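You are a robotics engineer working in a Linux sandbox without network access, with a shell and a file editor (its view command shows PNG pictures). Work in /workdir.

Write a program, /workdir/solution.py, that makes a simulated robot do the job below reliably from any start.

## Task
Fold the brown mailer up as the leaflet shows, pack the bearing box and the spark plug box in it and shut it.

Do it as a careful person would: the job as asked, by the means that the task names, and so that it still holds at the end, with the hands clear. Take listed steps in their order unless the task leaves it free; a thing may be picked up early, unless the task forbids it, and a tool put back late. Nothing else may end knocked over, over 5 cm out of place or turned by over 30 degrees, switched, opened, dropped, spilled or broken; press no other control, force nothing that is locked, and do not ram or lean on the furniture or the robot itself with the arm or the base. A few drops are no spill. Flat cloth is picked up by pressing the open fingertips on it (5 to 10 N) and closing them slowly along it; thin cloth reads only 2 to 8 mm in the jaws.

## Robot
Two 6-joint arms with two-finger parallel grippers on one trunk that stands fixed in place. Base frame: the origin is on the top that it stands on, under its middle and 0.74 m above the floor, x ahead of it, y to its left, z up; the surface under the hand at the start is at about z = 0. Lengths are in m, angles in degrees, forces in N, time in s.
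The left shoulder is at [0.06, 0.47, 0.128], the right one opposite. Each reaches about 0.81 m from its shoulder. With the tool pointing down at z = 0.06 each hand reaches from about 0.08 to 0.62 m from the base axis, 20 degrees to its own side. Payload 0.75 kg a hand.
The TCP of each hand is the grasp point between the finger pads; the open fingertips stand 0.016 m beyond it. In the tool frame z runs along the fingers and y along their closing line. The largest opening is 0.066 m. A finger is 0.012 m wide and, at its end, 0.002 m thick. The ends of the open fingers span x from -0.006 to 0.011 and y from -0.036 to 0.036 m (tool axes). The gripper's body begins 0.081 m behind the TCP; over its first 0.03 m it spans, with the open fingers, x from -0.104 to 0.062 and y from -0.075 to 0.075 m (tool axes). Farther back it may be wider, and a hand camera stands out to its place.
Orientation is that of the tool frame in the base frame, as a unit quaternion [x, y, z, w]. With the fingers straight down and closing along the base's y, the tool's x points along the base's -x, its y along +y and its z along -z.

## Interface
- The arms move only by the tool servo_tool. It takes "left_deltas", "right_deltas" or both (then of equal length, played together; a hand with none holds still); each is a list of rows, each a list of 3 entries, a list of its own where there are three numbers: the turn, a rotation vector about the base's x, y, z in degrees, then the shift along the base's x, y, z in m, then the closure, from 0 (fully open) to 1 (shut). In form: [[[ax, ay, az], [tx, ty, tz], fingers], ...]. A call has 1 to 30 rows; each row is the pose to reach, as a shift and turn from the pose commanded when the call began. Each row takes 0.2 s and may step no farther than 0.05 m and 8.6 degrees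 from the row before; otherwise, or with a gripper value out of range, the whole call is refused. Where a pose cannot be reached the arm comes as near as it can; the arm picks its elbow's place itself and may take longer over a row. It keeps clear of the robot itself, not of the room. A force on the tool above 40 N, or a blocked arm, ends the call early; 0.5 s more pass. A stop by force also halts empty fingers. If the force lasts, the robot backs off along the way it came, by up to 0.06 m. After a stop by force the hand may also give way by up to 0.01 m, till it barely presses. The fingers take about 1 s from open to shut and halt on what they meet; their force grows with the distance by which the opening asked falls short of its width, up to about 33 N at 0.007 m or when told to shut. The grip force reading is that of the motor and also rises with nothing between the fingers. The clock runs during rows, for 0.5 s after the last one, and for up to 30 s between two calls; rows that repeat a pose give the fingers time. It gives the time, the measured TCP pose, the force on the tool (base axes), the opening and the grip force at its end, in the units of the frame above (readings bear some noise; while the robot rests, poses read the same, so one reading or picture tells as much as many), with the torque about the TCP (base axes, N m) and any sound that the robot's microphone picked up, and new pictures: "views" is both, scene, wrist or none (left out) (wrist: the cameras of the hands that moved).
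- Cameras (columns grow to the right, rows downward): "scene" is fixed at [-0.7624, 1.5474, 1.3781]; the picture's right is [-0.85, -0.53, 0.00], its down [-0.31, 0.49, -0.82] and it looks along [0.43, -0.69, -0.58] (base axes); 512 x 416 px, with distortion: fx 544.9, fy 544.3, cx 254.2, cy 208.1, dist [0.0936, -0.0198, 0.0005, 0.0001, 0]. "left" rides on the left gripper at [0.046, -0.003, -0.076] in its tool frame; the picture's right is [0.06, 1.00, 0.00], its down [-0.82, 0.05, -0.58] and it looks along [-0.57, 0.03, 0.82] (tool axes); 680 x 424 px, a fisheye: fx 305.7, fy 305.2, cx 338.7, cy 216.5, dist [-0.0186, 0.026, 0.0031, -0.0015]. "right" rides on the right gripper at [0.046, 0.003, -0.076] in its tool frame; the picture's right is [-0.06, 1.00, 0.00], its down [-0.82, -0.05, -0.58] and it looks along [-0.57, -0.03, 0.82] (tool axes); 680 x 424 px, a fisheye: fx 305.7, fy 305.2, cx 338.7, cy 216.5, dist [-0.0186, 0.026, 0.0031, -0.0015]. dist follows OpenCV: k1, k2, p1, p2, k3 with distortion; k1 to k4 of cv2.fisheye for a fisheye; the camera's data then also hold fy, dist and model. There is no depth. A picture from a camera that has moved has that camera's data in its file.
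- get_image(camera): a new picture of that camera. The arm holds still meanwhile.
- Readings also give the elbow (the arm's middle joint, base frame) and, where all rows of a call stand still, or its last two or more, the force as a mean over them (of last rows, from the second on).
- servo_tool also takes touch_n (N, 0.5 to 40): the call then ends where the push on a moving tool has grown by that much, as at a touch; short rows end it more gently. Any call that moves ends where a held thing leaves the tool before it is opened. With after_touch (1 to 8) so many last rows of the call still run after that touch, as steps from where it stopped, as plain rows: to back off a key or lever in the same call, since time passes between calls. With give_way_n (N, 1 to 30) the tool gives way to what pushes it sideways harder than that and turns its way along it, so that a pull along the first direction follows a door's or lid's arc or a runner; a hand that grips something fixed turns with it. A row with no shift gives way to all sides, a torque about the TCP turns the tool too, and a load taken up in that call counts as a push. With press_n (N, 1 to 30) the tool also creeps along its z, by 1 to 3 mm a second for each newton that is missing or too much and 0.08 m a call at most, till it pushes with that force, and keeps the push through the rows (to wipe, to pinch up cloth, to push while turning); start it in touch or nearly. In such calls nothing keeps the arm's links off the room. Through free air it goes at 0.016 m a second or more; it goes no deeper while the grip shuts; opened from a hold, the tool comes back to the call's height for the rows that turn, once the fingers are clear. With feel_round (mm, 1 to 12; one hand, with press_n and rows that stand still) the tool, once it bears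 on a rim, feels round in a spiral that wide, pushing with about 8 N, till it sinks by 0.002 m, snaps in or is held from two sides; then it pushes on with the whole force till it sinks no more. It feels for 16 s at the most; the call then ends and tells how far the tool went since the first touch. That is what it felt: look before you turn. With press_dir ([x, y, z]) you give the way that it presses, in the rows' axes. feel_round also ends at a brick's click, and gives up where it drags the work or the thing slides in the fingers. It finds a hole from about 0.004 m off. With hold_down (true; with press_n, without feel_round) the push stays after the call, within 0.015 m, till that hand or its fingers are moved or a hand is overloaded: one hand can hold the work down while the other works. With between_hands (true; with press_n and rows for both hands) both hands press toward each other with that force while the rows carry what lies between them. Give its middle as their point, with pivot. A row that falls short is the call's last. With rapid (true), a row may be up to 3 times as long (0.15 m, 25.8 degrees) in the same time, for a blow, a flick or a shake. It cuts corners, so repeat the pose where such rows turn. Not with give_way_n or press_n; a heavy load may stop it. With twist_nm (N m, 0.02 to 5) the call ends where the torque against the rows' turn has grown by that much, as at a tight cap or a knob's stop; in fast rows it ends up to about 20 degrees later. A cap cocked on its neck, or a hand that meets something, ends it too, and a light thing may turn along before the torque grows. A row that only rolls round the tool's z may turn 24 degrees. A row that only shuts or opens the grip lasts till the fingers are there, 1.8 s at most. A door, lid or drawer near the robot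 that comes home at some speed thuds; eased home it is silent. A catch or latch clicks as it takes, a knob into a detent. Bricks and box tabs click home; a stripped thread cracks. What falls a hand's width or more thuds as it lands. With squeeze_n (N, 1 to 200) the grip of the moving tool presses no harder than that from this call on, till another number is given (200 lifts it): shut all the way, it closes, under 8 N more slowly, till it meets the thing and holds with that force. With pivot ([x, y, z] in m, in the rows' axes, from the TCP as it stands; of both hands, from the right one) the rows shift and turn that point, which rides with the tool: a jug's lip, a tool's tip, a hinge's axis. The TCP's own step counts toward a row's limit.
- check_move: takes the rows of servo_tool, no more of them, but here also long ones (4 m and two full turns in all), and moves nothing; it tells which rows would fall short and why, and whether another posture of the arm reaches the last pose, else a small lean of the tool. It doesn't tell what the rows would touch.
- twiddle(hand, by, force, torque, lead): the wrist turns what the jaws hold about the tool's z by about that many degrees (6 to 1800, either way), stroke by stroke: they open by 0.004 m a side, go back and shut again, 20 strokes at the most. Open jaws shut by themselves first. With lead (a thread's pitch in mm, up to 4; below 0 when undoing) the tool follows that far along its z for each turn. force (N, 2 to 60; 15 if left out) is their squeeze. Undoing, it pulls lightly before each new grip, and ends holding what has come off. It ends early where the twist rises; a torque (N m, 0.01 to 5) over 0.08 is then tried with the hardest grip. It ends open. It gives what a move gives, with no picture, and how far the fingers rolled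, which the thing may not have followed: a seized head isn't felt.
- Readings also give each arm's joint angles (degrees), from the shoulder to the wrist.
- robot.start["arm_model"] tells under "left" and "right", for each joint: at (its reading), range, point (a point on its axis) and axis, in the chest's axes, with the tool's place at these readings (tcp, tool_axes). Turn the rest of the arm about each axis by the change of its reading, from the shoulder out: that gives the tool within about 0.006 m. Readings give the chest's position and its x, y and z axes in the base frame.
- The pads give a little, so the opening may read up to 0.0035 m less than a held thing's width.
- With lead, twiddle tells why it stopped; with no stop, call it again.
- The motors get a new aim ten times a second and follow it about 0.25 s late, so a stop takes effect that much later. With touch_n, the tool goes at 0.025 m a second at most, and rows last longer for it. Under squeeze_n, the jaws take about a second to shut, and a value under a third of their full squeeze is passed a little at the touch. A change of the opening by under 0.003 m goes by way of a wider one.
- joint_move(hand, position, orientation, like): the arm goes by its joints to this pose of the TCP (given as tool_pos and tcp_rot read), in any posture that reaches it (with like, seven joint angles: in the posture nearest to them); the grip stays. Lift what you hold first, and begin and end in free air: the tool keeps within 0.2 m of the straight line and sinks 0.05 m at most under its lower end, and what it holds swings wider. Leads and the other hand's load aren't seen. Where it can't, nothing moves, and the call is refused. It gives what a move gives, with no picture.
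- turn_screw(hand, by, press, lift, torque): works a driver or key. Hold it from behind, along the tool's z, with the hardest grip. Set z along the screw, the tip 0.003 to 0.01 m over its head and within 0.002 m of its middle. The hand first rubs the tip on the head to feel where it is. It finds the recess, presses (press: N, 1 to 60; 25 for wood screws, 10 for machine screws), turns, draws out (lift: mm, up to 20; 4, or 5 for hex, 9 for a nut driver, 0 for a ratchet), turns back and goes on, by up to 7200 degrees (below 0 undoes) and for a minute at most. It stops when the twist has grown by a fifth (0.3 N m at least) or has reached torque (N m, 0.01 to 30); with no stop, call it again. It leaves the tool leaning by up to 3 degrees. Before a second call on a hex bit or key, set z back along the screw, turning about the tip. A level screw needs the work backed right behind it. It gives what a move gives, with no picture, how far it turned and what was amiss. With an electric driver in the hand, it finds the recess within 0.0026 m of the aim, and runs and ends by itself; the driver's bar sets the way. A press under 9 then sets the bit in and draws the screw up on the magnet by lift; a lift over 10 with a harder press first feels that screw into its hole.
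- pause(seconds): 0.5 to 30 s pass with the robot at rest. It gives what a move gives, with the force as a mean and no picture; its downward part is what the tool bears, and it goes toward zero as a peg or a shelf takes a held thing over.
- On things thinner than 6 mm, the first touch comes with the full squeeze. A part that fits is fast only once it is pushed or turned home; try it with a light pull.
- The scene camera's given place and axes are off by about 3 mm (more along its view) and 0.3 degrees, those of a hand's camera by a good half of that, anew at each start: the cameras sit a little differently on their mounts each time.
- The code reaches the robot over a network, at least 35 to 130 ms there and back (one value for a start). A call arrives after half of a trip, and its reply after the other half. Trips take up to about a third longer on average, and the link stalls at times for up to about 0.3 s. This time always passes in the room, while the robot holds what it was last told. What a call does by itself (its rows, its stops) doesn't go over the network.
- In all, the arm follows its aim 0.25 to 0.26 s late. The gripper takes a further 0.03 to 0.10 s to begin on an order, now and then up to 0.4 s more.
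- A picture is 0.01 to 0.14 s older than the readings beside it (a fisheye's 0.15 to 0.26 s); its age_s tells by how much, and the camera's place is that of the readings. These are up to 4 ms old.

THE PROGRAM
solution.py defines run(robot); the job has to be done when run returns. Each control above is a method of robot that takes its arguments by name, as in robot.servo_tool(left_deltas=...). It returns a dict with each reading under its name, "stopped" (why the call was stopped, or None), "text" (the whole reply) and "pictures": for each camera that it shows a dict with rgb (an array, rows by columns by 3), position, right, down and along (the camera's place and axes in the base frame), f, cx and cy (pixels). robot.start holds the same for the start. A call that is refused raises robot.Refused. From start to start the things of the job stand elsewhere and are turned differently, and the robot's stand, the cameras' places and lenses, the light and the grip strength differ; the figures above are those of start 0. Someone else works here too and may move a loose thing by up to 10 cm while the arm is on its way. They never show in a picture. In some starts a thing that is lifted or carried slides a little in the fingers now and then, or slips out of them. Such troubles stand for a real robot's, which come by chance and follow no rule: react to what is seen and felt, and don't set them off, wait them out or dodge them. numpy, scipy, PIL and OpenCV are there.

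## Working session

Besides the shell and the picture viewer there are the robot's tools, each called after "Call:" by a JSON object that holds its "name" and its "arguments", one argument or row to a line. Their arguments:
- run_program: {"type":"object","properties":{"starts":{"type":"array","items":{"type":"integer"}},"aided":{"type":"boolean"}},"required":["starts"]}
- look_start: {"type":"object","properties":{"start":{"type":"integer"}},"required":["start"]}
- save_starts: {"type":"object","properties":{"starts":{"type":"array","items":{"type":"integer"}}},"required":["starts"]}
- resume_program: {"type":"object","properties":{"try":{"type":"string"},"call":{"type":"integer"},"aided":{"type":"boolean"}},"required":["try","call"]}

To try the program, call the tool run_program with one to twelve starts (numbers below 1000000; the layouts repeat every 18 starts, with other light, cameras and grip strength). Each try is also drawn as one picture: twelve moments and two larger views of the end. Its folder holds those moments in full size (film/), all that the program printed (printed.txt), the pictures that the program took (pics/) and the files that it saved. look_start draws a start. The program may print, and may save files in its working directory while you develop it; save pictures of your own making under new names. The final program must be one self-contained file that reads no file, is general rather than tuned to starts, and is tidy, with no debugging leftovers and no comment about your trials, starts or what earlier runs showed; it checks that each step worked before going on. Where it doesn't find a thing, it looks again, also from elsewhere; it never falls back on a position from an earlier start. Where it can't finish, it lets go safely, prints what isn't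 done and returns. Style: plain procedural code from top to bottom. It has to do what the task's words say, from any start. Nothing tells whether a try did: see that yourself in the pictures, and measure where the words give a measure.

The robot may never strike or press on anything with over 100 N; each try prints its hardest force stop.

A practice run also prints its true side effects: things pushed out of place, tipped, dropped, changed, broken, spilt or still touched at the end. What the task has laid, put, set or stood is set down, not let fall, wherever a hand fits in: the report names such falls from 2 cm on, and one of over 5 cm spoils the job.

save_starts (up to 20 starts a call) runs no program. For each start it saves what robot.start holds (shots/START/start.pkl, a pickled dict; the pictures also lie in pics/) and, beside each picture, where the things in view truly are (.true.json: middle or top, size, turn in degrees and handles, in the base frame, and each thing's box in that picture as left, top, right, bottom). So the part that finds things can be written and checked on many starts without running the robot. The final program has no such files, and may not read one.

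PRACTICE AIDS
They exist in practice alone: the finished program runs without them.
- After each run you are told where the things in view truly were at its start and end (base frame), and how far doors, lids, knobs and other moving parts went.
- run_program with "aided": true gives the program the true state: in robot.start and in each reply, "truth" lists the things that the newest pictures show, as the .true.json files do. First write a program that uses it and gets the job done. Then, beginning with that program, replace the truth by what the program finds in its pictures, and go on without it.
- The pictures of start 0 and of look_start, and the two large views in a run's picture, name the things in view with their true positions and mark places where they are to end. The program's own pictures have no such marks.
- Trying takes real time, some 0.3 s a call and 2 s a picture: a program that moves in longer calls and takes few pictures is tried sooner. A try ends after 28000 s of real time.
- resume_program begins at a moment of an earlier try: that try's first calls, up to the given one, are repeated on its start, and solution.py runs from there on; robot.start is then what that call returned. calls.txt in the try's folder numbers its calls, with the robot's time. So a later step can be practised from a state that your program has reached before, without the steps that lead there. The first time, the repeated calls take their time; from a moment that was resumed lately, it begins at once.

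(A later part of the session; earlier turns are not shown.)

```bash
cd /workdir && ls dev; ls runs/101_start98/pics | tr '\n' ' '; echo; sed -n 330,700p src/50_job.py
```

```text
__pycache__
aided.py
avg.png
b.sh
c.py
cal3.pkl
cal_exp.py
cam.py
close_exp.py
dd.py
devlib.py
dry.py
dry2.py
ed.py
ends.py
exp.py
fast.py
fault.py
flat.py
front_exp.py
gaps.py
hooks.py
k.py
kin.py
l.sh
lid_exp.py
main.py
mont.py
off.py
open_exp.py
p.sh
peek_exp.py
prise_exp.py
rec.py
shut_exp.py
side2_exp.py
side_exp.py
slip_exp.py
spy.py
sum.sh
t1.py
t10.py
t11.py
t12.py
t13.py
t14.py
t15.py
t16.py
t17.py
t18.py
t19.py
t2.py
t20.py
t21.py
t22.py
t23.py
t24.py
t25.py
t26.py
t27.py
t28.py
t29.py
t3.py
t30.py
t31.py
t32.py
t33.py
t34.py
t35.py
t36.py
t37.py
t38.py
t39.py
t4.py
t40.py
t41.py
t42.py
t43.py
t44.py
t45.py
t46.py
t47.py
t48.py
t49.py
t5.py
t50.py
t51.py
t52.py
t53.py
t54.py
t6.py
t60.py
t61.py
t62.py
t63.py
t64.py
t65.py
t7.py
t70.py
t8.py
t9.py
viz.py
000_left.json 000_left.png 000_right.json 000_right.png 000_scene.json 000_scene.png 003_left.json 003_left.png 004_right.json 004_right.png 006_left.json 006_left.png 007_right.json 007_right.png 010_left.json 010_left.png 011_right.json 011_right.png 013_left.json 013_left.png 014_right.json 014_right.png 017_left.json 017_left.png 018_right.json 018_right.png 020_left.json 020_left.png 021_right.json 021_right.png 024_left.json 024_left.png 038_left.json 038_left.png 042_right.json 042_right.png 059_right.json 059_right.png 072_left.json 072_left.png 073_right.json 073_right.png 083_left.json 083_left.png 084_right.json 084_right.png 096_left.json 096_left.png 097_right.json 097_right.png 107_left.json 107_left.png 108_right.json 108_right.png 118_left.json 118_left.png 119_right.json 119_right.png 128_left.json 128_left.png 129_right.json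 129_right.png 148_left.json 148_left.png 149_right.json 149_right.png 179_left.json 179_left.png 180_right.json 180_right.png 189_left.json 189_left.png 190_right.json 190_right.png 216_left.json 216_left.png 217_right.json 217_right.png 226_left.json 226_left.png 227_right.json 227_right.png 244_left.json 244_left.png 245_right.json 245_right.png 264_left.json 264_left.png 265_right.json 265_right.png 274_left.json 274_left.png 275_right.json 275_right.png 294_left.json 294_left.png 295_right.json 295_right.png 303_left.json 303_left.png 304_right.json 304_right.png 
def roll_side(hand):
    """With the inner of the open fingers, stand the side up and roll it over the ears."""
    s, flap = SIDE[hand], hand + " inner wall"

    def at(u, z, lean, pitch, force):
        return pushing(finger_at((s * u, -15, z), facing(s * X, lean, Y, pitch), -s * X, 0.04), -s * X * force)

    def on(top, inner, depth, force):
        return finger_stop(flap, (s * (163.2 + depth), -15), side_angles(hand, 90, top, inner),
                           facing(s * X, 15, Y, 12), -s * X, 0.04, force, 1)

    travel(hand, at(200, 120, 0, 0, 0)[0], 0.04)
    move(hand, at(200, 80, 0, 0, 0), at(150, 82, 5, 5, 2), at(105, 85, 12, 10, 3), step=0.008)
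    for stop in (on(10, 30, 17, 6), on(20, 35, 17, 12), on(40, 35, 17, 13), on(65, 35, 17, 13), on(92, 35, 17, 13)):
        move(hand, stop, step=0.003)
    wait(3)
    move(hand, on(88, 42, 30, 7), on(88, 50, 38, 6), step=0.003)


def curled(hand):
    return S["angles"][hand + " wall top"] + S["angles"][hand + " inner wall"] > 60


def catch_side(hand):
    """With the outer finger, stand up a side that has been rolled before and has sprung back."""
    s, flap = SIDE[hand], hand + " outer wall"

    def at(angle, force, off=1):
        lean, u = (np.interp(angle, (50, 90), ends) for ends in ((26, 15), (151, 144)))
        return finger_stop(flap, (s * u, -15), {flap: angle}, facing(s * X, lean, Y, 12), s * X, 0.04, force, off)

    begin = at(S["angles"][flap], 0, 12)
    travel(hand, backed(begin[0], 70), 0.04)
    move(hand, begin, step=0.01)
    move(hand, *[at(angle, 3) for angle in np.linspace(S["angles"][flap], 90, 4)], step=0.004)


def pinch_side(hand):
    """Shut the fingers low on the doubled wall, which draws its inner half upright."""
    def at(z, lean, opening):
        return (*wall_stop(hand, -15, z, 8, 3, lean, opening, 96), opening)

    move(hand, at(21, 8, 0.034), at(14, 0, 0.034), step=0.003)
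    for lean, opening in ((-3, 0.026), (-4, 0.02), (-4, 0.015), (-2, 0.011)):
        move(hand, at(14, lean, opening), step=0.003, rest=2)
    move(hand, wall_stop(hand, -15, 14, 8), opening=0.022, rest=3)


def press_tabs_home(hand):
    """Pinch the doubled wall and push it down till both tabs have clicked into their slots."""
    high, low = wall_stop(hand, -15, 30, 8)[0], wall_stop(hand, -15, 26, 8)[0]
    for opening in (0.008, 0.007, 0.006, 0.007, 0.008):
        move(hand, high, step=0.005)
        move(hand, high, opening=opening, rest=4)
        move(hand, pushing(high, -Z * 10), pushing(low, -Z * 18), step=0.001, rest=3)
        move(hand, where(hand), step=0.004)
        move(hand, S[hand]["goal"], opening=0.022, rest=4)
        if S["clicks"] >= 2:
            break
    move(hand, high, opening=0.045, rest=3)
    move(hand, raised(high, 90), step=0.012)


def lock_side(hand):
    s, holder = SIDE[hand], other(hand)
    bend(hand + " outer wall", 25, raise_side, hand)
    for _ in range(2):                         # leaning walls would put the ears' corners in the way
        if S["angles"]["front wall"] < 83:
            erect_front_wall(holder)
        if S["angles"]["back wall"] < 83 or S["angles"]["lid"] > 6:
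            erect_back_wall(holder)
    hold_for_side(holder)
    S["clicks"] = 0
    if curled(hand):
        catch_side(hand)
    else:
        roll_side(hand)
    move(hand, (*wall_stop(hand, -15, 25, 12, 0, 15, 0.033, 96), 0.033), step=0.003, rest=2)
    if not locked(holder):
        let_go(holder, 60)
        step_away(holder, [-s, -0.25, 0.1], 110)
        hold_flat_side(holder)
    pinch_side(hand)
    press_tabs_home(hand)
    release_for_side(holder)
    look(side_angles(hand, 90, 82, 97))
    if S["angles"][hand + " outer wall"] > 70:   # else it has sprung back
        S["fast"].update(side_angles(hand, 90, 82, 98), **{f"{hand} {end} ear": 90 for end in ("front", "back")})
        S["angles"].update(S["fast"])


# ---------------------------------------------------------------- the two boxes

def box_grasp(T, pitch=12):
    """The grasp of a box that lies at T, with the camera toward the box's x."""
    return tip_at(Z * 4, facing(Y, 0, X, pitch), base=T)


def from_foot(T):
    """The hand on this side of the bench, and the way from its arm's foot to T."""
    hand = HANDS[int(T[1, 3] < 0)]
    return hand, (T[:3, 3] - S[hand]["points"][0]) * (1, 1, 0)


def close_on(name, hand, pose, opening):
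    move(hand, backed(pose, 28), step=0.015, opening=opening)
    settle(hand)
    move(hand, pose, step=0.005, touch_n=25)
    if miss(hand)[2] > 0.008:
        raise Failed(f"the fingers came down on the {name}")
    move(hand, pose, opening=BOXES[name][1] - 0.008, rest=5)


def holds(name, hand):
    return abs(S[hand]["opening"] - BOXES[name][1] + 0.001) < 0.004


def draw_out(name, T):
    """Beside its arm's foot a hand only fits leaning far back and nearly facing it. Draw a box away from there."""
    hand, away = from_foot(T)
    askew = np.arctan2(away @ T[:3, 1], -away @ T[:3, 0])
    pose = box_grasp(T @ frame(turn(Z * (np.clip(askew, -0.7, 0.7) - askew))), 36)
    shift = frame(p=unit(away) * 0.195 - away)
    travel(hand, backed(pose, 80))
    close_on(name, hand, pose, OPEN_WIDTH)
    move(hand, shift @ pose, step=0.006)
    move(hand, shift @ pose, opening=OPEN_WIDTH, rest=4)
    move(hand, backed(shift @ pose, 70), step=0.012)
    S[name] = shift @ T


def pick_up(name):
    """Grasp a box where it is seen from close by, and give the hand that has it."""
    length, width, _ = BOXES[name]
    for _ in range(8):
        seen, (hand, away) = S[name], from_foot(S[name])
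        camera = S["M"][:3, 1] if in_mailer(seen) else -away
        turns = np.radians(np.arange(0, 360, 90 if length == width else 180))
        T = max((seen @ frame(turn(Z * angle)) for angle in turns), key=lambda T: T[:3, 0] @ camera)
        travel(hand, above(hand, box_grasp(T), 100), OPEN_WIDTH, rest=1)
        look_at_box(name, hand)
        if np.linalg.norm(S[name][:3, 3] - seen[:3, 3]) > 0.0025 or abs(S[name][:3, 0] @ seen[:3, 1]) > 0.05:
            continue
        if np.linalg.norm(away) < 0.173:
            draw_out(name, T)
            continue
        close_on(name, hand, box_grasp(T), min(width + 0.02, OPEN_WIDTH))
        if holds(name, hand):
            return hand
        break
    raise Failed(f"the {name} is not between the fingers")


def set_down(name, hand, pose):
    move(hand, backed(pose, 10), step=0.01, carrying=True)
    move(hand, pose, (pose, -Z * 3), step=0.003, carrying=True)
    move(hand, pose, opening=BOXES[name][1] + 0.01, rest=4)


def carry(name, goal_for, height):
    """Pick a box up, carry it at this height (mm) and set it down where goal_for puts it for the hand that has it."""
    hand = pick_up(name)
    begin, goal = S[hand]["goal"], goal_for(hand)
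    end = box_grasp(goal)
    try:
        move(hand, backed(begin, 16), above(hand, begin, height), step=0.012, carrying=True)
        if in_mailer(goal) and not in_mailer(begin):
            beside = S["M"] @ frame(turn(Z * np.pi / 2), (0.19 * SIDE[hand], -0.03, height / 1000))
            travel(hand, box_grasp(beside), carrying=True)
        travel(hand, backed(end, height), carrying=True)
        set_down(name, hand, end)
    except Failed:
        if holds(name, hand):                  # take it back, lest it fall when the hand lets go
            pose = S[hand]["goal"]
            move(hand, raised(pose, height - 1000 * (pose[2, 3] - begin[2, 3])), step=0.012, carrying=True)
            travel(hand, above(hand, begin, height), carrying=True)
            set_down(name, hand, begin)
        raise
    move(hand, backed(end, 100), step=0.012)
    S[name] = goal
    move(hand, S[hand]["goal"], opening=OPEN_WIDTH, rest=3)
    look_at_box(name, hand, just_put=True)


def out_of_the_way(name):
    x, y, _ = box_corners(name, S[name]).T
    return (np.abs(y) > np.interp(x, (0, 0.08), (0.24, 0.295))).all()


def put_aside(name):
    def free_spot(hand):
        neighbour = next(S[box][:3, 3] for box in BOXES if box != name)
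        spots = [own_side(hand, (0.25, y, 0)) for y in (0.345, 0.45)]
        return frame(turn(Z * np.pi), max(spots, key=lambda spot: min(np.linalg.norm(spot - neighbour), 0.1)))

    carry(name, free_spot, 16)


def packed(name):
    u, v, _ = 1000 * apply(inverse(S["M"]), box_corners(name, S[name])).T
    return np.abs(u).max() < 76 and v.min() > -47 and v.max() < 60


def pack(name):
    def slot(hand):
        there = [apply(inverse(S["M"]), S[box][:3, 3])[0] for box in BOXES if box != name and packed(box)]
        u = (-np.sign(there[0]) if there else SIDE[hand]) * (0.048 - BOXES[name][1] / 2)
        return S["M"] @ frame(turn(Z * np.pi / 2), (u, 0.004, CARD / 1000))

    carry(name, slot, 90)
    look()


# ---------------------------------------------------------------- the lid

def turn_flap(hand, at, begin, farthest, end, seconds):
    """Turn a flap between loosely shut fingers, which spares the creases behind it. at gives the grasp for an angle."""
    travel(hand, backed(at(begin), 70), 0.04)
    move(hand, at(begin), step=0.012)
    settle(hand)
    move(hand, at(begin), opening=0.004, rest=4)
    move(hand, *map(at, np.linspace(begin, farthest, 8)), step=0.01)
    wait(seconds)
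    move(hand, *map(at, np.linspace(farthest, end, 4)[1:]), step=0.01, opening=0.012)
    move(hand, at(end), opening=0.03, rest=2)
    move(hand, backed(at(end), 65), step=0.015)


def bend_wing(hand):
    wing, angles = hand + " lid wing", S["angles"]

    def at(angle):
        lid = np.interp(angle - angles[wing], (0, 30), (angles["lid"], 84 - angles["back wall"]))
        return flap_grasp(hand, wing, (112 * SIDE[hand], 183), {"lid": lid, wing: angle}, 30)

    hold_wall(other(hand))
    turn_flap(hand, at, angles[wing], 115, 65, 3)
    release_wall(other(hand))
    look({wing: 63, "lid": 10}, spot=(0, 30, 90))


def flatten_wing(hand):
    """Push a half-bent wing on and pinch it against the lid, so that it stays square."""
    s, wing, R = SIDE[hand], hand + " lid wing", pointing(hand, 55, 5, 0)
    hold_wall(other(hand))

    def at(angle, force=3, off=3):
        return finger_stop(wing, (120 * s, 175), {wing: angle}, R, -Y, 0.064, force, off)

    def pinch(angle, spare=4):
        along, gap = 36 * np.cos(np.radians(angle)), 36 * np.sin(np.radians(angle))
        return finger_stop("lid", ((82.1 + along) * s, 172), {}, R, Y, (gap + spare) / 1000, 0, 1)

    begin = S["angles"][wing]
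    travel(hand, backed(at(begin, 0, 18)[0], 70), 0.064)
    move(hand, at(begin, 0, 18), step=0.012)
    move(hand, *[at(angle) for angle in np.linspace(begin, 125, 5)], step=0.006)
    move(hand, *map(pinch, (120, 135, 150, 161)), step=0.003, rest=4)
    wait(5)
    move(hand, pinch(161, 52), step=0.005, rest=3)
    move(hand, backed(S[hand]["goal"], 90), step=0.012)
    release_wall(other(hand))
    look({wing: 95, "lid": 12}, spot=(0, 30, 90))


def hold_rim():
    hold_down("right", (91, -8, 66), pointing("right", 45, 0, 0), opening=0.06)


def bend_tuck():
    angles = S["angles"]

    def at(angle):
        lid = np.interp(angle - angles["tuck flap"], (0, 60), (angles["lid"], 87 - angles["back wall"]))
        return flap_grasp("left", "tuck flap", (-20, 247), {"lid": lid, "tuck flap": angle}, 15)

    hold_rim()
    turn_flap("left", at, angles["tuck flap"], 100, 55, 5)
    let_go("right")
    look({"tuck flap": 47, "lid": 11}, spot=(0, 30, 110))


def lid_gap():
    return gap_of(guess_now([]))


def shut():
    return lid_gap() < 6


def tucked_in():
    return lid_gap() < 22 and S["angles"]["tuck flap"] > 70


def open_lid():
    """Bend a half-shut lid back by its tuck flap."""
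    def at(lid):
        return flap_grasp("left", "tuck flap", (-50, 250), {"lid": lid}, np.interp(lid, (0, 50), (20, 52)))

    hold_rim()
    turn_flap("left", at, S["angles"]["lid"], -20, 15, 5)
    let_go("right")
    look({"lid": 18}, spot=(0, 30, 110))


def shut_lid():
    """One finger keeps the tuck flap bent and leads it behind the front wall; the other then presses the lid down."""
    level, gap, tuck = 180 - S["angles"]["back wall"], lid_gap(), S["angles"]["tuck flap"]
    hooked = 100 + np.clip(S["angles"]["back wall"] + S["angles"]["front wall"] - 170, 0, 10)

    def leaning(front):
        return turn(X * np.radians(max(front, -15))) @ pointing("left", 25, 0, 0)

    def on_tuck(gap, tuck, force=3.3, depth=38, slant=45, off=2):
        return finger_stop("tuck flap", (20, 229.2 + depth), {"lid": level - gap, "tuck flap": tuck},
                           leaning(slant - gap), -Y, 0.056, force, off)

    def on_lid(gap, front, force, v=184):
        return finger_stop("lid", (20, v), {"lid": level - gap}, leaning(front), Y, 0.062, force, 2)

    hold_rim()
    if tucked_in():
        travel("left", raised(on_lid(16, 9, 0, 178)[0], 50), 0.062)
    else:
        begin = on_tuck(gap, tuck, 0, 44, 55, 18)
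        travel("left", raised(begin[0], 28), 0.056)
        move("left", begin, step=0.012)
        settle("left")
        move("left", on_tuck(gap - 3, tuck + 15, 2, 44, 52), on_tuck(gap - 11, max(80, tuck + 20), 3.3, 42, 48), step=0.004)
        for gap in np.linspace(gap - 15, 20, 5):
            move("left", on_tuck(gap, hooked), step=0.005, carrying=True)
    move("left", on_lid(16, 9, 4, 178), on_lid(9, 2, 6), on_lid(0, 0, 8), on_lid(-1, 0, 12), step=0.004)
    wait(3)
    move("left", on_lid(0, 0, 0), step=0.005)
    move("left", backed(S["left"]["goal"], 90), step=0.012)
    let_go("right")
    look({"lid": level, "tuck flap": 84})


# ---------------------------------------------------------------- the job

def carry_out(what, done, step, *arguments):
    """Do a step till it is seen to be done."""
    for _ in range(4):
        if done():
            return
        try:
            put_back(facing_away(0.247, 0.01))
            step(*arguments)
        except Failed as trouble:
            print(f"{what}: {trouble}")
            withdraw()
            look_again()
    if not done():
        raise GivenUp("could not " + what)


def bend(flap, least, step, *arguments):
    parent, family = PANELS[flap][0], [flap]
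    for name in FLAPS:
        family += [name] * (PANELS[name][0] in family and "ear" not in name and "wing" not in name)
    S["worked"] = [parent] * (parent != "base") + family
    carry_out(f"fold the {flap}", lambda: S["angles"][flap] >= least, step, *arguments)


def close_up():
    if not tucked_in():
        carry_out("open the lid again", lambda: lid_gap() > 55, open_lid)
        for hand in ("right", "left"):
            bend(hand + " lid wing", 45, bend_wing, hand)
            bend(hand + " lid wing", 84, flatten_wing, hand)
```

```bash
cd /workdir && cat src/35_look.py; cat dev/b.sh dev/aided.py dev/slip_exp.py; sed -n 100,150p runs/101_start98/calls.txt | tr '\n' ';'
```

```text
# ---------------------------------------------------------------- looking

EYE = (0.15, 0.23, 0.27)                       # for the left hand; the right one mirrors it
VIEWS = [(EYE, 0), ((0.27, 0.25, 0.3), 15), ((0.12, 0.2, 0.33), -20)]
CALIBRATION_EYES = [(EYE, 0), ((0.29, 0.21, 0.22), 25), ((0.2, 0.22, 0.17), -35), ((0.12, 0.2, 0.21), 40)]
BOX_VIEWS = [((0.13, 0.28, 0.3), (0.25, 0.3, 0)), ((0.22, 0.26, 0.3), (0.05, 0.28, 0)), (EYE, (0.25, 0.02, 0)),
             ((0.2, 0.38, 0.28), (0.3, 0.42, 0)), ((0.16, 0.2, 0.3), (0.02, 0.14, 0))]


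def own_side(hand, point):
    return np.multiply(point, (1, -SIDE[hand], 1))


def viewing(hand, eye, target, roll=0):
    """The tool's pose when its camera looks from eye at target."""
    along = unit(target - eye)
    down = unit(Z - along * along[2])
    R = np.column_stack([np.cross(down, along), down, along]) @ turn(Z * np.radians(roll) * SIDE[hand])
    return frame(R, eye) @ inverse(S[hand]["mount"])


def take_pictures(eye, targets, roll=0):
    """A picture by each hand's camera, from this eye on its own side, toward its target."""
    poses = [viewing(hand, own_side(hand, eye), target, roll) for hand, target in zip(HANDS, targets)]
    play({hand: route(hand, pose, OPEN_WIDTH) for hand, pose in zip(HANDS, poses)}, rest=1)
    return [photograph(hand) for hand in HANDS]


def photograph(hand):
    picture = S["robot"].get_image(camera=hand)["pictures"][hand]
    S[hand].setdefault("balance", balance_for(picture["rgb"]))
    return sort_pixels(dict(picture, camera=hand, q=S[hand]["q"], pose=where(hand) @ S[hand]["mount"]))


def look(expected=None, spot=(0, 10, 30)):
    """Measure where the mailer lies and how its flaps stand. Those in expected have just been moved to about these angles."""
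    for eye, roll in VIEWS:
        pictures = take_pictures(eye, [apply(S["M"], np.divide(spot, 1000))] * 2, roll)
        if follow_mailer(pictures, expected or {}) or recover_mailer(pictures, expected or {}):
            return
    if not recover_mailer(pictures, dict(S["angles"])):
        raise Failed("the mailer is not seen in any shape that it should have")


def look_again():
    """Look, and doubt the flaps that were last worked on."""
    look({flap: S["angles"][flap] for flap in S["worked"]})


def calibrate():
    """Find the flat blank, and by it how far the arms' readings and the cameras' mounts are off."""
    for eye, roll in VIEWS * 2:
        if not locate_blank(take_pictures(eye, [X * 0.16] * 2, roll)):
            continue
        pictures = []
        for eye, roll in CALIBRATION_EYES:
            pictures += take_pictures(eye, [apply(S["M"], MIDDLE)] * 2, roll)
        for number, hand in enumerate(HANDS):
            fit_mount(hand, pictures[number::2])
        pictures = list(filter(place_camera, pictures))
        if len(pictures) > 5 and fit_offsets(pictures):
            return
    raise Failed("the flat mailer is not seen")


def find_boxes(names=BOXES):
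    missing = list(names)
    for eye, target in BOX_VIEWS:
        pictures = take_pictures(eye, [own_side(hand, target) for hand in HANDS])
        missing = [name for name in missing if not find_box(name, pictures)]
        if not missing:
            return
    raise Failed("not seen: the " + " and the ".join(missing))


def look_at_box(name, hand, just_put=False):
    picture = photograph(hand)
    if not (find_box(name, [picture]) or just_put and shows_in_place(name, picture)):
        find_boxes([name])
#!/bin/bash
# b.sh extra files...
cd /workdir; cat src/*.py dev/devlib.py "$@" dev/main.py | python3 dev/hooks.py > solution.py; python3 -m py_compile solution.py
# log sight against truth (works without truth as well)
def sight_line(tag,ok):
    M=S['M']; f=S.get('fit') or (0,0,0,0); A=true_angles(); out=[]; n0=S['robot']._calls
    for n,a in S['angles'].items():
        fresh=n in A and n0-TRUTH[n]['call']<3; t=A[n] if fresh else a
        if abs(t-SHOWN.get(n,0))>3 or abs(t-a)>7:
            SHOWN[n]=t; out.append(f'{short(n)}={a:.0f}'+(f'/{t:.0f}' if abs(t-a)>2.5 else '' if fresh or not A else '?'))
    e=''
    if 'brown mailer' in TRUTH and n0-TRUTH['brown mailer']['call']<3 and max(map(abs,A.values()),default=0)>-1:
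        t=TRUTH['brown mailer']; D=inverse(true_frame(t))@M; e=f" e({D[0,3]*1000:.0f},{D[1,3]*1000:.0f},{np.degrees(turn_vector(D[:3,:3])[2]):.1f})"+(f" TILT{t['tilt']}" if t['tilt']>2 else '')
    log(f"  {'' if ok else 'BAD '}{tag} n={n0} t={S['reply']['time']:.0f} ({M[0,3]*1000:.0f},{M[1,3]*1000:.0f},{np.degrees(np.arctan2(M[1,0],M[0,0])):.0f}){e} [{f[1]*100:.0f}% {f[2]}/{f[3]}] "+' '.join(out))
_follow,_recover,_find_box=follow_mailer,recover_mailer,find_box
def follow_mailer(pictures,expected):
    record('follow',pictures,expected); ok=_follow(pictures,expected); sight_line(caller(),ok); return ok
def recover_mailer(pictures,expected):
    ok=_recover(pictures,expected); sight_line('RECOVER',ok); return ok
def find_box(name,pictures):
    record('box',pictures,name); ok=_find_box(name,pictures); t=TRUTH.get(name); e=''
    if ok:
        T=S[name]; e=f"({T[0,3]*1000:.0f},{T[1,3]*1000:.0f},{np.degrees(np.arctan2(T[1,0],T[0,0])):.0f})"
        if t and S['robot']._calls-t['call']<3: e+=f" e({(T[0,3]-t['centre'][0])*1000:.0f},{(T[1,3]-t['centre'][1])*1000:.0f},{(np.degrees(np.arctan2(T[1,0],T[0,0]))-t['yaw']+45)%90-45:.0f})"+(f" TILT{t['tilt']}" if t['tilt']>2 else '')
    if ok or caller()!='find_boxes' or 'box' in str([f.name for f in __import__('traceback').extract_stack() if f.name=='look_at_box']): log('   ',caller(),short(name),S['robot']._calls,e or 'NOT FOUND',[round(float(f[1]),2) for f in S['found']])
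    return ok
FAIL_AT=[2,3,4]
def experiment(robot):
    global move
    restore(robot,'096_start2031','515')
    inner=move; n=[0]
    def faulty(hand,*a,**k):
        inner(hand,*a,**k)
        if k.get('carrying') and sys._getframe(1).f_code.co_name=='shut_lid':
            n[0]+=1
            if FAIL_AT and n[0]==FAIL_AT[0]:
                n[0]=0; FAIL_AT.pop(0)
                start_afresh('left')
                raise Failed('injected')
    move=faulty
    carry_out("shut the lid", shut, close_up)
    print('shut',shut())
100 230.1 s servo_tool;101 230.2 s get_image;102 230.3 s get_image;103 236.6 s servo_tool;104 238.8 s servo_tool;105 241.6 s servo_tool;106 245.3 s servo_tool;107 247.5 s servo_tool;108 251.0 s servo_tool;109 252.4 s servo_tool;110 254.4 s servo_tool;111 255.8 s servo_tool;112 257.6 s servo_tool;113 260.7 s servo_tool;114 262.1 s servo_tool;115 263.9 s servo_tool;116 267.1 s servo_tool;117 273.4 s servo_tool;118 273.5 s get_image;119 273.7 s get_image;120 280.5 s servo_tool;121 282.7 s servo_tool;122 284.0 s servo_tool;123 285.2 s servo_tool;124 288.2 s servo_tool;125 292.1 s servo_tool;126 294.3 s servo_tool;127 295.5 s servo_tool;128 296.8 s servo_tool;129 300.2 s servo_tool;130 304.2 s servo_tool;131 308.5 s servo_tool;132 311.3 s servo_tool;133 313.4 s servo_tool;134 314.8 s servo_tool;135 317.3 s servo_tool;136 321.4 s servo_tool;137 325.4 s servo_tool;138 331.1 s pause;139 334.9 s servo_tool;140 337.1 s servo_tool;141 338.7 s servo_tool;142 341.1 s servo_tool;143 343.1 s servo_tool;144 349.2 s servo_tool;145 349.3 s get_image;146 349.5 s get_image;147 354.6 s servo_tool;148 356.6 s servo_tool;149 358.2 s servo_tool;150 362.5 s servo_tool;
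```

```bash
cd /workdir && cat dev/devlib.py dev/main.py dev/hooks.py dev/k.py; sed -n 700,760p src/50_job.py; sed -n 150,205p runs/101_start98/calls.txt | head -0; cat runs/101_start96/printed.txt
```

```text
# ---------------------------------------------------------------- DEV
import pickle, os, sys, time, builtins
np.set_printoptions(suppress=True, linewidth=200, precision=3)
T0=time.time(); RECORD=[]; ALL=[]; TRUTH={}; DRY=False; STAGE=[0]
def log(*a):
    with open('log.txt','a') as f: builtins.print(*a,file=f)
def print(*a,**k):
    if not DRY: log('!!',*a)
    builtins.print(*a,**k)
def short(n): return ''.join(w[0] for w in n.split()) if ' ' in n else n
def true_frame(t): return frame(turn(Z*np.radians(t['yaw'])),np.array(t['centre'])-[0,0,t['size'][2]/2 if 'box' in t['name'] else t['centre'][2]])
def true_angles(): return {n:t['now'] for n,t in TRUTH.items() if 'now' in t}
class Counter:
    def __init__(s,r,n): s._r=r; s._calls=n; s.start=r.start; s.Refused=r.Refused; s.take(r.start)
    def take(s,out):
        for t in out.get('truth',[]): TRUTH[t['name'].replace('brown mailer ','')]=dict(t,call=s._calls)
    def __getattr__(s,k):
        f=getattr(s._r,k)
        def g(**kw):
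            out=f(**kw); s._calls+=1; s.take(out)
            fr=sys._getframe(1); names=[]
            while fr and len(names)<7: names.append(f'{fr.f_code.co_name}:{fr.f_lineno}'); fr=fr.f_back
            ALL.append((s._calls,k,names,{h:S[h]['goal'] for h in HANDS},S.get('M'),{a:b for a,b in out.items() if a not in('pictures','truth','text')}))
            if out.get('heard') or out.get('stopped'): log('   ',s._calls,out.get('heard') or '',(out.get('stopped') or '')[:110])
            return out
        return g
def checkpoint(name):
    d={k:v for k,v in S.items() if k not in('robot','reply')}; d['calls']=S['robot']._calls; d['TRUTH']=dict(TRUTH)
    pickle.dump(d,open(f'ck_{name}.pkl','wb'))
def restore(robot,run,name):
    d=pickle.load(open(f'/workdir/runs/{run}/ck_{name}.pkl','rb')); TRUTH.update(d.pop('TRUTH')); S.update(d); S['robot']=Counter(robot,d['calls']); S['reply']=robot.start
def state_line(tag,A,M):
    return f"{tag} n={S['robot']._calls} t={S['reply']['time']:.0f} r={time.time()-T0:.0f} ({M[0,3]*1000:.0f},{M[1,3]*1000:.0f},{np.degrees(np.arctan2(M[1,0],M[0,0])):.0f}) "+' '.join(f'{short(n)}={a:.0f}' for n,a in A.items() if abs(a-SHOWN.get(n,0))>2.5 and not SHOWN.update({n:a}))
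SHOWN={}
def caller():
    fr=sys._getframe(2)
    while fr.f_code.co_name in('look','look_again','record'): fr=fr.f_back
    return fr.f_code.co_name
def record(kind,pictures,*args):
    slim=[{k:(cv2.imencode('.png',v)[1] if k=='rgb' else v) for k,v in p.items() if k not in('colours','light','red','votes')} for p in pictures]
    st={k:(dict(v) if isinstance(v,dict) else v) for k,v in S.items() if k not in('robot','reply')}
    pickle.dump(dict(kind=kind,tag=caller(),pictures=slim,args=args,S=st,truth=dict(TRUTH),call=S['robot']._calls),open(f"rec_{S['robot']._calls:04d}_{len(RECORD):03d}.pkl",'wb')); RECORD.append(1)

CAP=3300
_carry_out=carry_out
def carry_out(what,done,step,*a):
    def logged(*a):
        if time.time()-T0>CAP: raise RuntimeError('cap')
        n=S['robot']._calls; checkpoint(str(n)); log('>',what,step.__name__,'ck',n); step(*a)
    _carry_out(what,done,logged,*a)
_set_up=set_up_arms
def set_up_arms(robot): _set_up(Counter(robot,0))
_run=run
def run(robot):
    import traceback
    try: globals().get('experiment',_run)(robot)
    except Exception:
        log(''.join(l for l in traceback.format_exc().splitlines(True) if not l.strip().startswith(('~','^')))[-1200:])
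    log('END',S['robot']._calls,'real',round(time.time()-T0),'cpu',round(time.process_time()))
    pickle.dump((ALL,{h:S[h] for h in HANDS}),open('all.pkl','wb'))
import sys
def hooked(s):
    s=s.replace("    if (votes < 0).sum() > 0.07","    S['fit']=(guess,(votes < 0).sum() / (votes > 0).sum(),close.sum(),len(close))\n    if (votes < 0).sum() > 0.07")
    return s.replace("    found = [option for option in found if","    S['found']=found\n    found = [option for option in found if")
if __name__=='__main__': sys.stdout.write(hooked(sys.stdin.read()))
# k.py run first last : calls with tips and forces
from off import *
run=sorted(glob.glob(f'/workdir/runs/{sys.argv[1]}*'))[-1]; A,arms=pickle.load(open(run+'/all.pkl','rb'))
np.set_printoptions(precision=0)
for n,k,names,goals,M,r in A:
    if int(sys.argv[2])<=n<=int(sys.argv[3]) and k!='get_image':
        who=[x for x in names if x.split(':')[0] not in('play','move','travel','wait','g')][:2]; o=[]
        for h in (sys.argv[4:] or HANDS):
            q=np.radians(r[h+'_joint angles'])[JOINTS]; T=forward(arms[h],q+arms[h]['offset'])[0]
            o.append(f"{h[0]} {1000*apply(inverse(M)@T,[0.00275,0,TIP])} F{M[:3,:3].T@r[h+'_contact_force']} op{r[h+'_opening']*1000:.0f}/{r[h+'_finger_force']:.0f}"+(f' q{np.degrees(q)}' if os.environ.get('Q') else ''))
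        print(n,f"t{r['time']:.0f}",*who,*o,(r['stopped'] or '')[:50],r.get('heard') or '')
            bend(hand + " lid wing", 84, flatten_wing, hand)
        bend("tuck flap", 38, bend_tuck)
    shut_lid()


def do_job():
    calibrate()
    find_boxes()
    for name in BOXES:
        carry_out(f"move the {name} aside", lambda: out_of_the_way(name), put_aside, name)
    carry_out("turn the blank round", lambda: lies_near(facing_away(0.13, 0.02), 0.07, 14), place, 0.13, 0)
    bend("back wall", 20, start_back_wall)
    bend("front wall", 72, raise_front_wall)
    bend("back wall", 72, raise_back_wall)
    for hand in ("right", "left"):
        for end in ("back", "front"):
            bend(f"{hand} {end} ear", 72, fold_ear, hand, end)
    for hand in ("right", "left"):
        carry_out(f"lock the {hand} side", lambda: locked(hand), lock_side, hand)
    for name in BOXES:
        carry_out(f"pack the {name}", lambda: packed(name), pack, name)
    carry_out("shut the lid", shut, close_up)


def not_done():
    folded = all(map(locked, HANDS))
    done = {"folding the mailer up": folded, **{f"packing the {name}": folded and packed(name) for name in BOXES},
            "shutting the lid": shut()}
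    return [what for what in done if not done[what]]


def run(robot):
    set_up_arms(robot)
    S.update(angles=dict.fromkeys(FLAPS, 0.0), fast={}, worked=[])
    try:
        do_job()
        print("The mailer is folded, packed and shut.")
    except (Failed, GivenUp, robot.Refused) as trouble:
        withdraw()
        print(f"Stopped: {trouble}. Not done: {', '.join(not_done())}.")
fold the back wall: stopped in row 3 (left hand): the force on the tool passed its limit at 40 N (the readings are from after the stop); the commanded pose is now the measured one
The mailer is folded, packed and shut.
```

```bash
cd /workdir && python3 - <<'E'
from PIL import Image
import glob
fs=['179_left','180_right','189_left','190_right','216_left','217_right','226_left','227_right']
W=Image.new('RGB',(680*2,424*4))
for i,f in enumerate(fs):
    W.paste(Image.open(f'runs/101_start98/pics/{f}.png'),(680*(i%2),424*(i//2)))
W=W.resize((1020,1272)); W.save('view/a.png')
E
```

```text
(no output)
```

View /workdir/view/a.png

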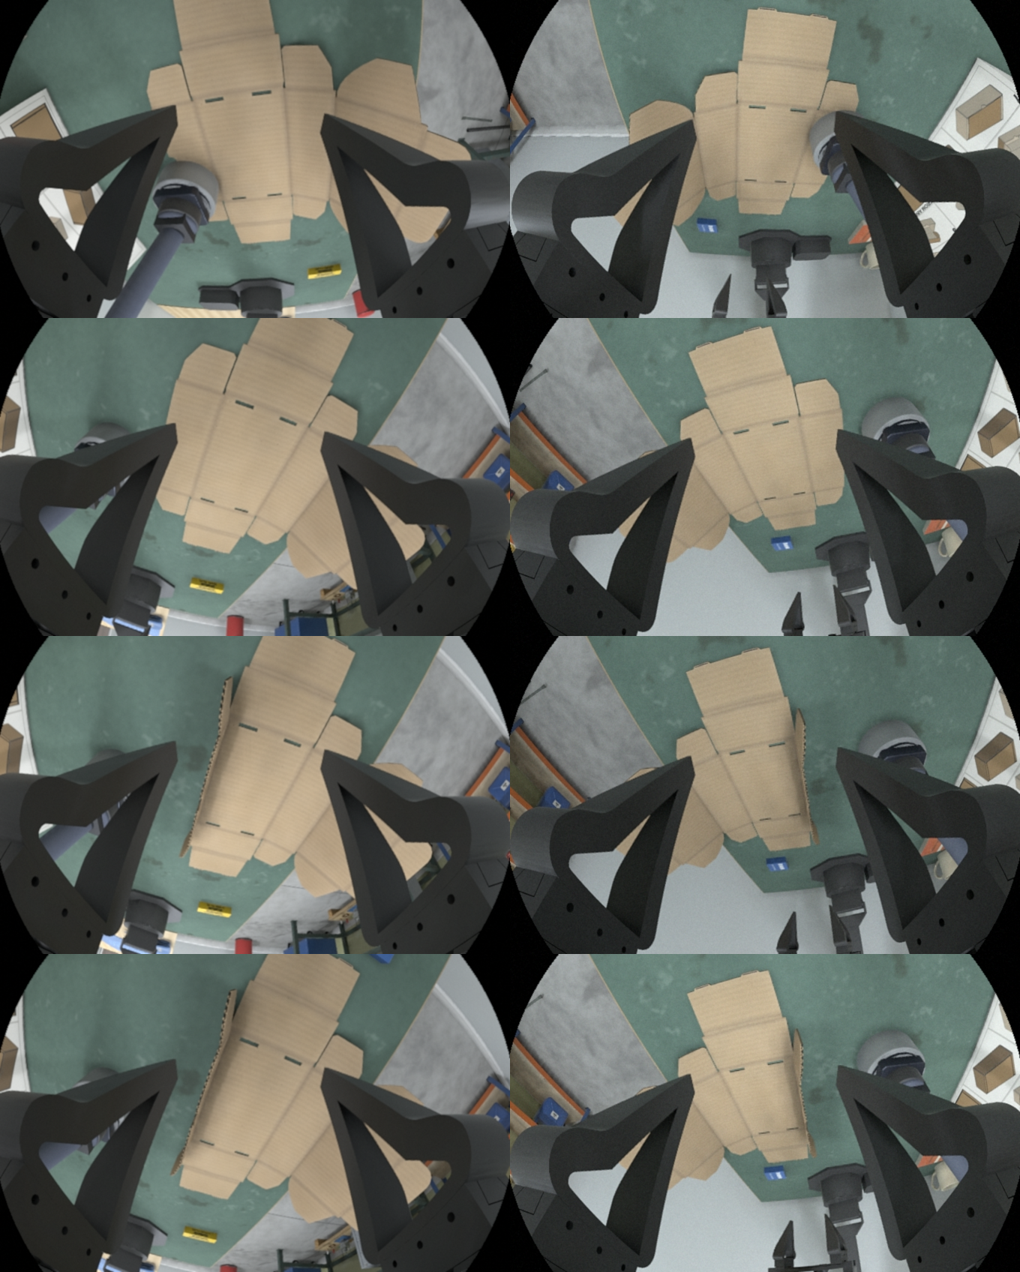

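```bash
cd /workdir && cat > dev/upto_exp.py <<'E'
def fold_ear(*a): raise RuntimeError('enough')
E
dev/b.sh dev/aided.py dev/upto_exp.py
```

```text
(no output)
```

Call:
{"name": "run_program", "arguments": {
  "starts": [98,96],
  "aided": true
}}

```text
start 98: the program ran to its end; ended at 492 s after 186 calls; force stops 0; side effects: none; picture: runs/102_start98/film.png
truly, at the start (base frame, m): brown mailer middle [0.155, -0.017, 0.002], turned 119.0 degrees; bearing box middle [0.186, 0.308, 0.009], turned 11.0 degrees; brown mailer inside top [0.151, -0.019, 0.003], turned 119.0 degrees; spark plug box middle [0.136, -0.276, 0.011], turned 136.0 degrees; brown mailer left front ear middle [0.287, -0.074, 0.002], turned to -0.0 degrees (shut 90.0, open 0.0); brown mailer left inner wall middle [0.25, -0.186, 0.002], turned to 0.0 degrees (shut 90.0, open 0.0); brown mailer left wall top middle [0.233, -0.156, 0.002], turned to 0.0 degrees (shut 90.0, open 0.0); brown mailer left outer wall middle [0.216, -0.126, 0.002], turned to -0.0 degrees (shut 90.0, open 0.0); brown mailer front wall middle [0.231, 0.026, 0.002], turned to 0.0 degrees (shut 90.0, open 0.0); brown mailer right front ear middle [0.173, 0.126, 0.002], turned to -0.0 degrees (shut 90.0, open 0.0); brown mailer left back ear middle [0.136, -0.16, 0.002], turned to 0.0 degrees (shut 90.0, open 0.0); brown mailer right outer wall middle [0.093, 0.092, 0.002], turned to -0.0 degrees (shut 90.0, open 0.0); brown mailer back wall middle [0.078, -0.06, 0.002], turned to -0.0 degrees (shut 90.0, open 0.0); brown mailer right wall top middle [0.076, 0.122, 0.002], turned to 0.0 degrees (shut 90.0, open 0.0); brown mailer left lid wing middle [0.054, -0.195, 0.002], turned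 to 0.0 degrees (shut 90.0, open 0.0); brown mailer right inner wall middle [0.059, 0.152, 0.002], turned to 0.0 degrees (shut 90.0, open 0.0)
truly, at the end (base frame, m): brown mailer middle [0.205, 0.067, 0.002], turned -90.0 degrees; bearing box middle [0.245, 0.346, 0.009], turned 91.0 degrees; brown mailer inside top [0.209, 0.067, 0.003], turned -90.0 degrees; spark plug box middle [0.246, -0.347, 0.011], turned 0.0 degrees; brown mailer left lid wing middle [0.259, 0.172, 0.119], turned to 1.2 degrees (shut 90.0, open 0.0); brown mailer tuck flap middle [0.251, 0.067, 0.202], turned to -0.0 degrees (shut 90.0, open 0.0); brown mailer left front ear middle [0.141, 0.182, 0.031], turned to -13.7 degrees (shut 90.0, open 0.0); brown mailer lid middle [0.259, 0.067, 0.119], turned to 8.0 degrees (shut 90.0, open 0.0); brown mailer right lid wing middle [0.258, -0.038, 0.12], turned to 1.2 degrees (shut 90.0, open 0.0); brown mailer left back ear middle [0.267, 0.182, 0.031], turned to -10.0 degrees (shut 90.0, open 0.0); brown mailer left outer wall middle [0.205, 0.192, 0.002], turned to 0.0 degrees (shut 90.0, open 0.0); brown mailer front wall middle [0.147, 0.068, 0.033], turned to 87.5 degrees (shut 90.0, open 0.0); brown mailer left wall top middle [0.205, 0.227, 0.002], turned to -0.2 degrees (shut 90.0, open 0.0); brown mailer left inner wall middle [0.206, 0.262, 0.002], turned to 0.2 degrees (shut 90.0, open 0.0); brown mailer right front ear middle [0.14, -0.046, 0.031], turned to -13.7 degrees (shut 90.0, open 0.0); brown mailer right inner wall middle [0.204, -0.127, 0.003], turned to 0.4 degrees (shut 90.0, open 0.0)
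truly, parts that move: brown mailer left front ear turns from 90 (shut) to 0 (open) degrees: -0 at the start, -29 to 0.3 on the way, -13.7 at the end; brown mailer left inner wall turns from 90 (shut) to 0 (open) degrees: 0 at the start, 0 to 0.6 on the way, 0.2 at the end; brown mailer left wall top turns from 90 (shut) to 0 (open) degrees: 0 at the start, -0.5 to 0 on the way, -0.2 at the end; brown mailer left outer wall turns from 90 (shut) to 0 (open) degrees: -0 at the start, -0.1 to 0.6 on the way, 0 at the end; brown mailer front wall turns from 90 (shut) to 0 (open) degrees: 0 at the start, 0 to 147.3 on the way, 87.5 at the end; brown mailer right front ear turns from 90 (shut) to 0 (open) degrees: -0 at the start, -29 to 0.3 on the way, -13.7 at the end; brown mailer left back ear turns from 90 (shut) to 0 (open) degrees: 0 at the start, -23.8 to 0.2 on the way, -10 at the end; brown mailer right outer wall turns from 90 (shut) to 0 (open) degrees: -0 at the start, -0.2 to 0.3 on the way, -0 at the end

start 96: the program ran to its end; ended at 677 s after 261 calls; force stops 4, the hardest at 40 N; side effects: none; picture: runs/102_start96/film.png
truly, at the start (base frame, m): brown mailer middle [0.172, -0.004, 0.002], turned 59.0 degrees; bearing box middle [0.088, 0.333, 0.009], turned -26.0 degrees; brown mailer inside top [0.168, -0.002, 0.003], turned 59.0 degrees; spark plug box middle [0.18, -0.264, 0.011], turned 101.0 degrees; brown mailer front wall middle [0.247, -0.048, 0.002], turned to 0.0 degrees (shut 90.0, open 0.0); brown mailer left front ear middle [0.188, -0.147, 0.002], turned to -0.0 degrees (shut 90.0, open 0.0); brown mailer right front ear middle [0.305, 0.051, 0.002], turned to -0.0 degrees (shut 90.0, open 0.0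); brown mailer right inner wall middle [0.27, 0.163, 0.002], turned to 0.0 degrees (shut 90.0, open 0.0); brown mailer right wall top middle [0.253, 0.134, 0.002], turned to 0.0 degrees (shut 90.0, open 0.0); brown mailer right outer wall middle [0.235, 0.104, 0.002], turned to -0.0 degrees (shut 90.0, open 0.0); brown mailer left outer wall middle [0.108, -0.111, 0.002], turned to -0.0 degrees (shut 90.0, open 0.0); brown mailer right back ear middle [0.156, 0.139, 0.002], turned to 0.0 degrees (shut 90.0, open 0.0); brown mailer left wall top middle [0.09, -0.141, 0.002], turned to 0.0 degrees (shut 90.0, open 0.0); brown mailer left inner wall middle [0.073, -0.171, 0.002], turned to 0.0 degrees (shut 90.0, open 0.0); brown mailer back wall middle [0.096, 0.041, 0.002], turned to -0.0 degrees (shut 90.0, open 0.0); brown mailer right lid wing middle [0.075, 0.176, 0.002], turned to 0.0 degrees (shut 90.0, open 0.0)
truly, at the end (base frame, m): brown mailer middle [0.283, 0.049, 0.002], turned -120.0 degrees; bearing box middle [0.088, 0.333, 0.009], turned -26.0 degrees; brown mailer inside top [0.286, 0.047, 0.003], turned -120.0 degrees; spark plug box middle [0.246, -0.345, 0.011], turned 0.0 degrees; brown mailer left front ear middle [0.286, 0.18, 0.031], turned to -9.9 degrees (shut 90.0, open 0.0); brown mailer front wall middle [0.232, 0.078, 0.033], turned to 86.4 degrees (shut 90.0, open 0.0); brown mailer right inner wall middle [0.186, -0.119, 0.005], turned to 0.1 degrees (shut 90.0, open 0.0); brown mailer right lid wing middle [0.326, -0.097, 0.071], turned to 1.0 degrees (shut 90.0, open 0.0); brown mailer right wall top middle [0.203, -0.089, 0.004], turned to -0.1 degrees (shut 90.0, open 0.0); brown mailer right front ear middle [0.17, -0.018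, 0.031], turned to -12.4 degrees (shut 90.0, open 0.0); brown mailer tuck flap middle [0.37, -0.001, 0.153], turned to -1.7 degrees (shut 90.0, open 0.0); brown mailer right outer wall middle [0.22, -0.059, 0.003], turned to 2.0 degrees (shut 90.0, open 0.0); brown mailer right back ear middle [0.299, -0.093, 0.01], turned to 4.3 degrees (shut 90.0, open 0.0); brown mailer left outer wall middle [0.346, 0.157, 0.002], turned to 0.6 degrees (shut 90.0, open 0.0); brown mailer left wall top middle [0.363, 0.187, 0.002], turned to 0.8 degrees (shut 90.0, open 0.0); brown mailer left inner wall middle [0.38, 0.217, 0.004], turned to 0.9 degrees (shut 90.0, open 0.0)
truly, parts that move: brown mailer front wall turns from 90 (shut) to 0 (open) degrees: 0 at the start, 0 to 146.3 on the way, 86.4 at the end; brown mailer left front ear turns from 90 (shut) to 0 (open) degrees: -0 at the start, -27.5 to 0.1 on the way, -9.9 at the end; brown mailer right front ear turns from 90 (shut) to 0 (open) degrees: -0 at the start, -27.5 to 0.3 on the way, -12.4 at the end; brown mailer right inner wall turns from 90 (shut) to 0 (open) degrees: 0 at the start, -0.5 to 0.7 on the way, 0.1 at the end; brown mailer right wall top turns from 90 (shut) to 0 (open) degrees: 0 at the start, -0.5 to 1.6 on the way, -0.1 at the end; brown mailer right outer wall turns from 90 (shut) to 0 (open) degrees: -0 at the start, -0.2 to 16.8 on the way, 2 at the end; brown mailer left outer wall turns from 90 (shut) to 0 (open) degrees: -0 at the start, -1 to 0.8 on the way, 0.6 at the end; brown mailer right back ear turns from 90 (shut) to 0 (open) degrees: 0 at the start, 0 to 15.7 on the way, 4.3 at the end
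fold the back wall: stopped in row 5 (left hand): the force on the tool passed its limit at 40 N (the readings are from after the stop); the commanded pose is now the measured one
fold the back wall: stopped in row 7 (left hand): the force on the tool passed its limit at 40 N (the readings are from after the stop); the commanded pose is now the measured one
fold the back wall: stopped in row 9 (left hand): the force on the tool passed its limit at 40 N (the readings are from after the stop); the commanded pose is now the measured one
fold the back wall: stopped in row 16 (left hand): the force on the tool passed its limit at 40 N (the readings are from after the stop); the commanded pose is now the measured one
Stopped: could not fold the back wall. Not done: folding the mailer up, packing the bearing box, packing the spark plug box, shutting the lid.
```

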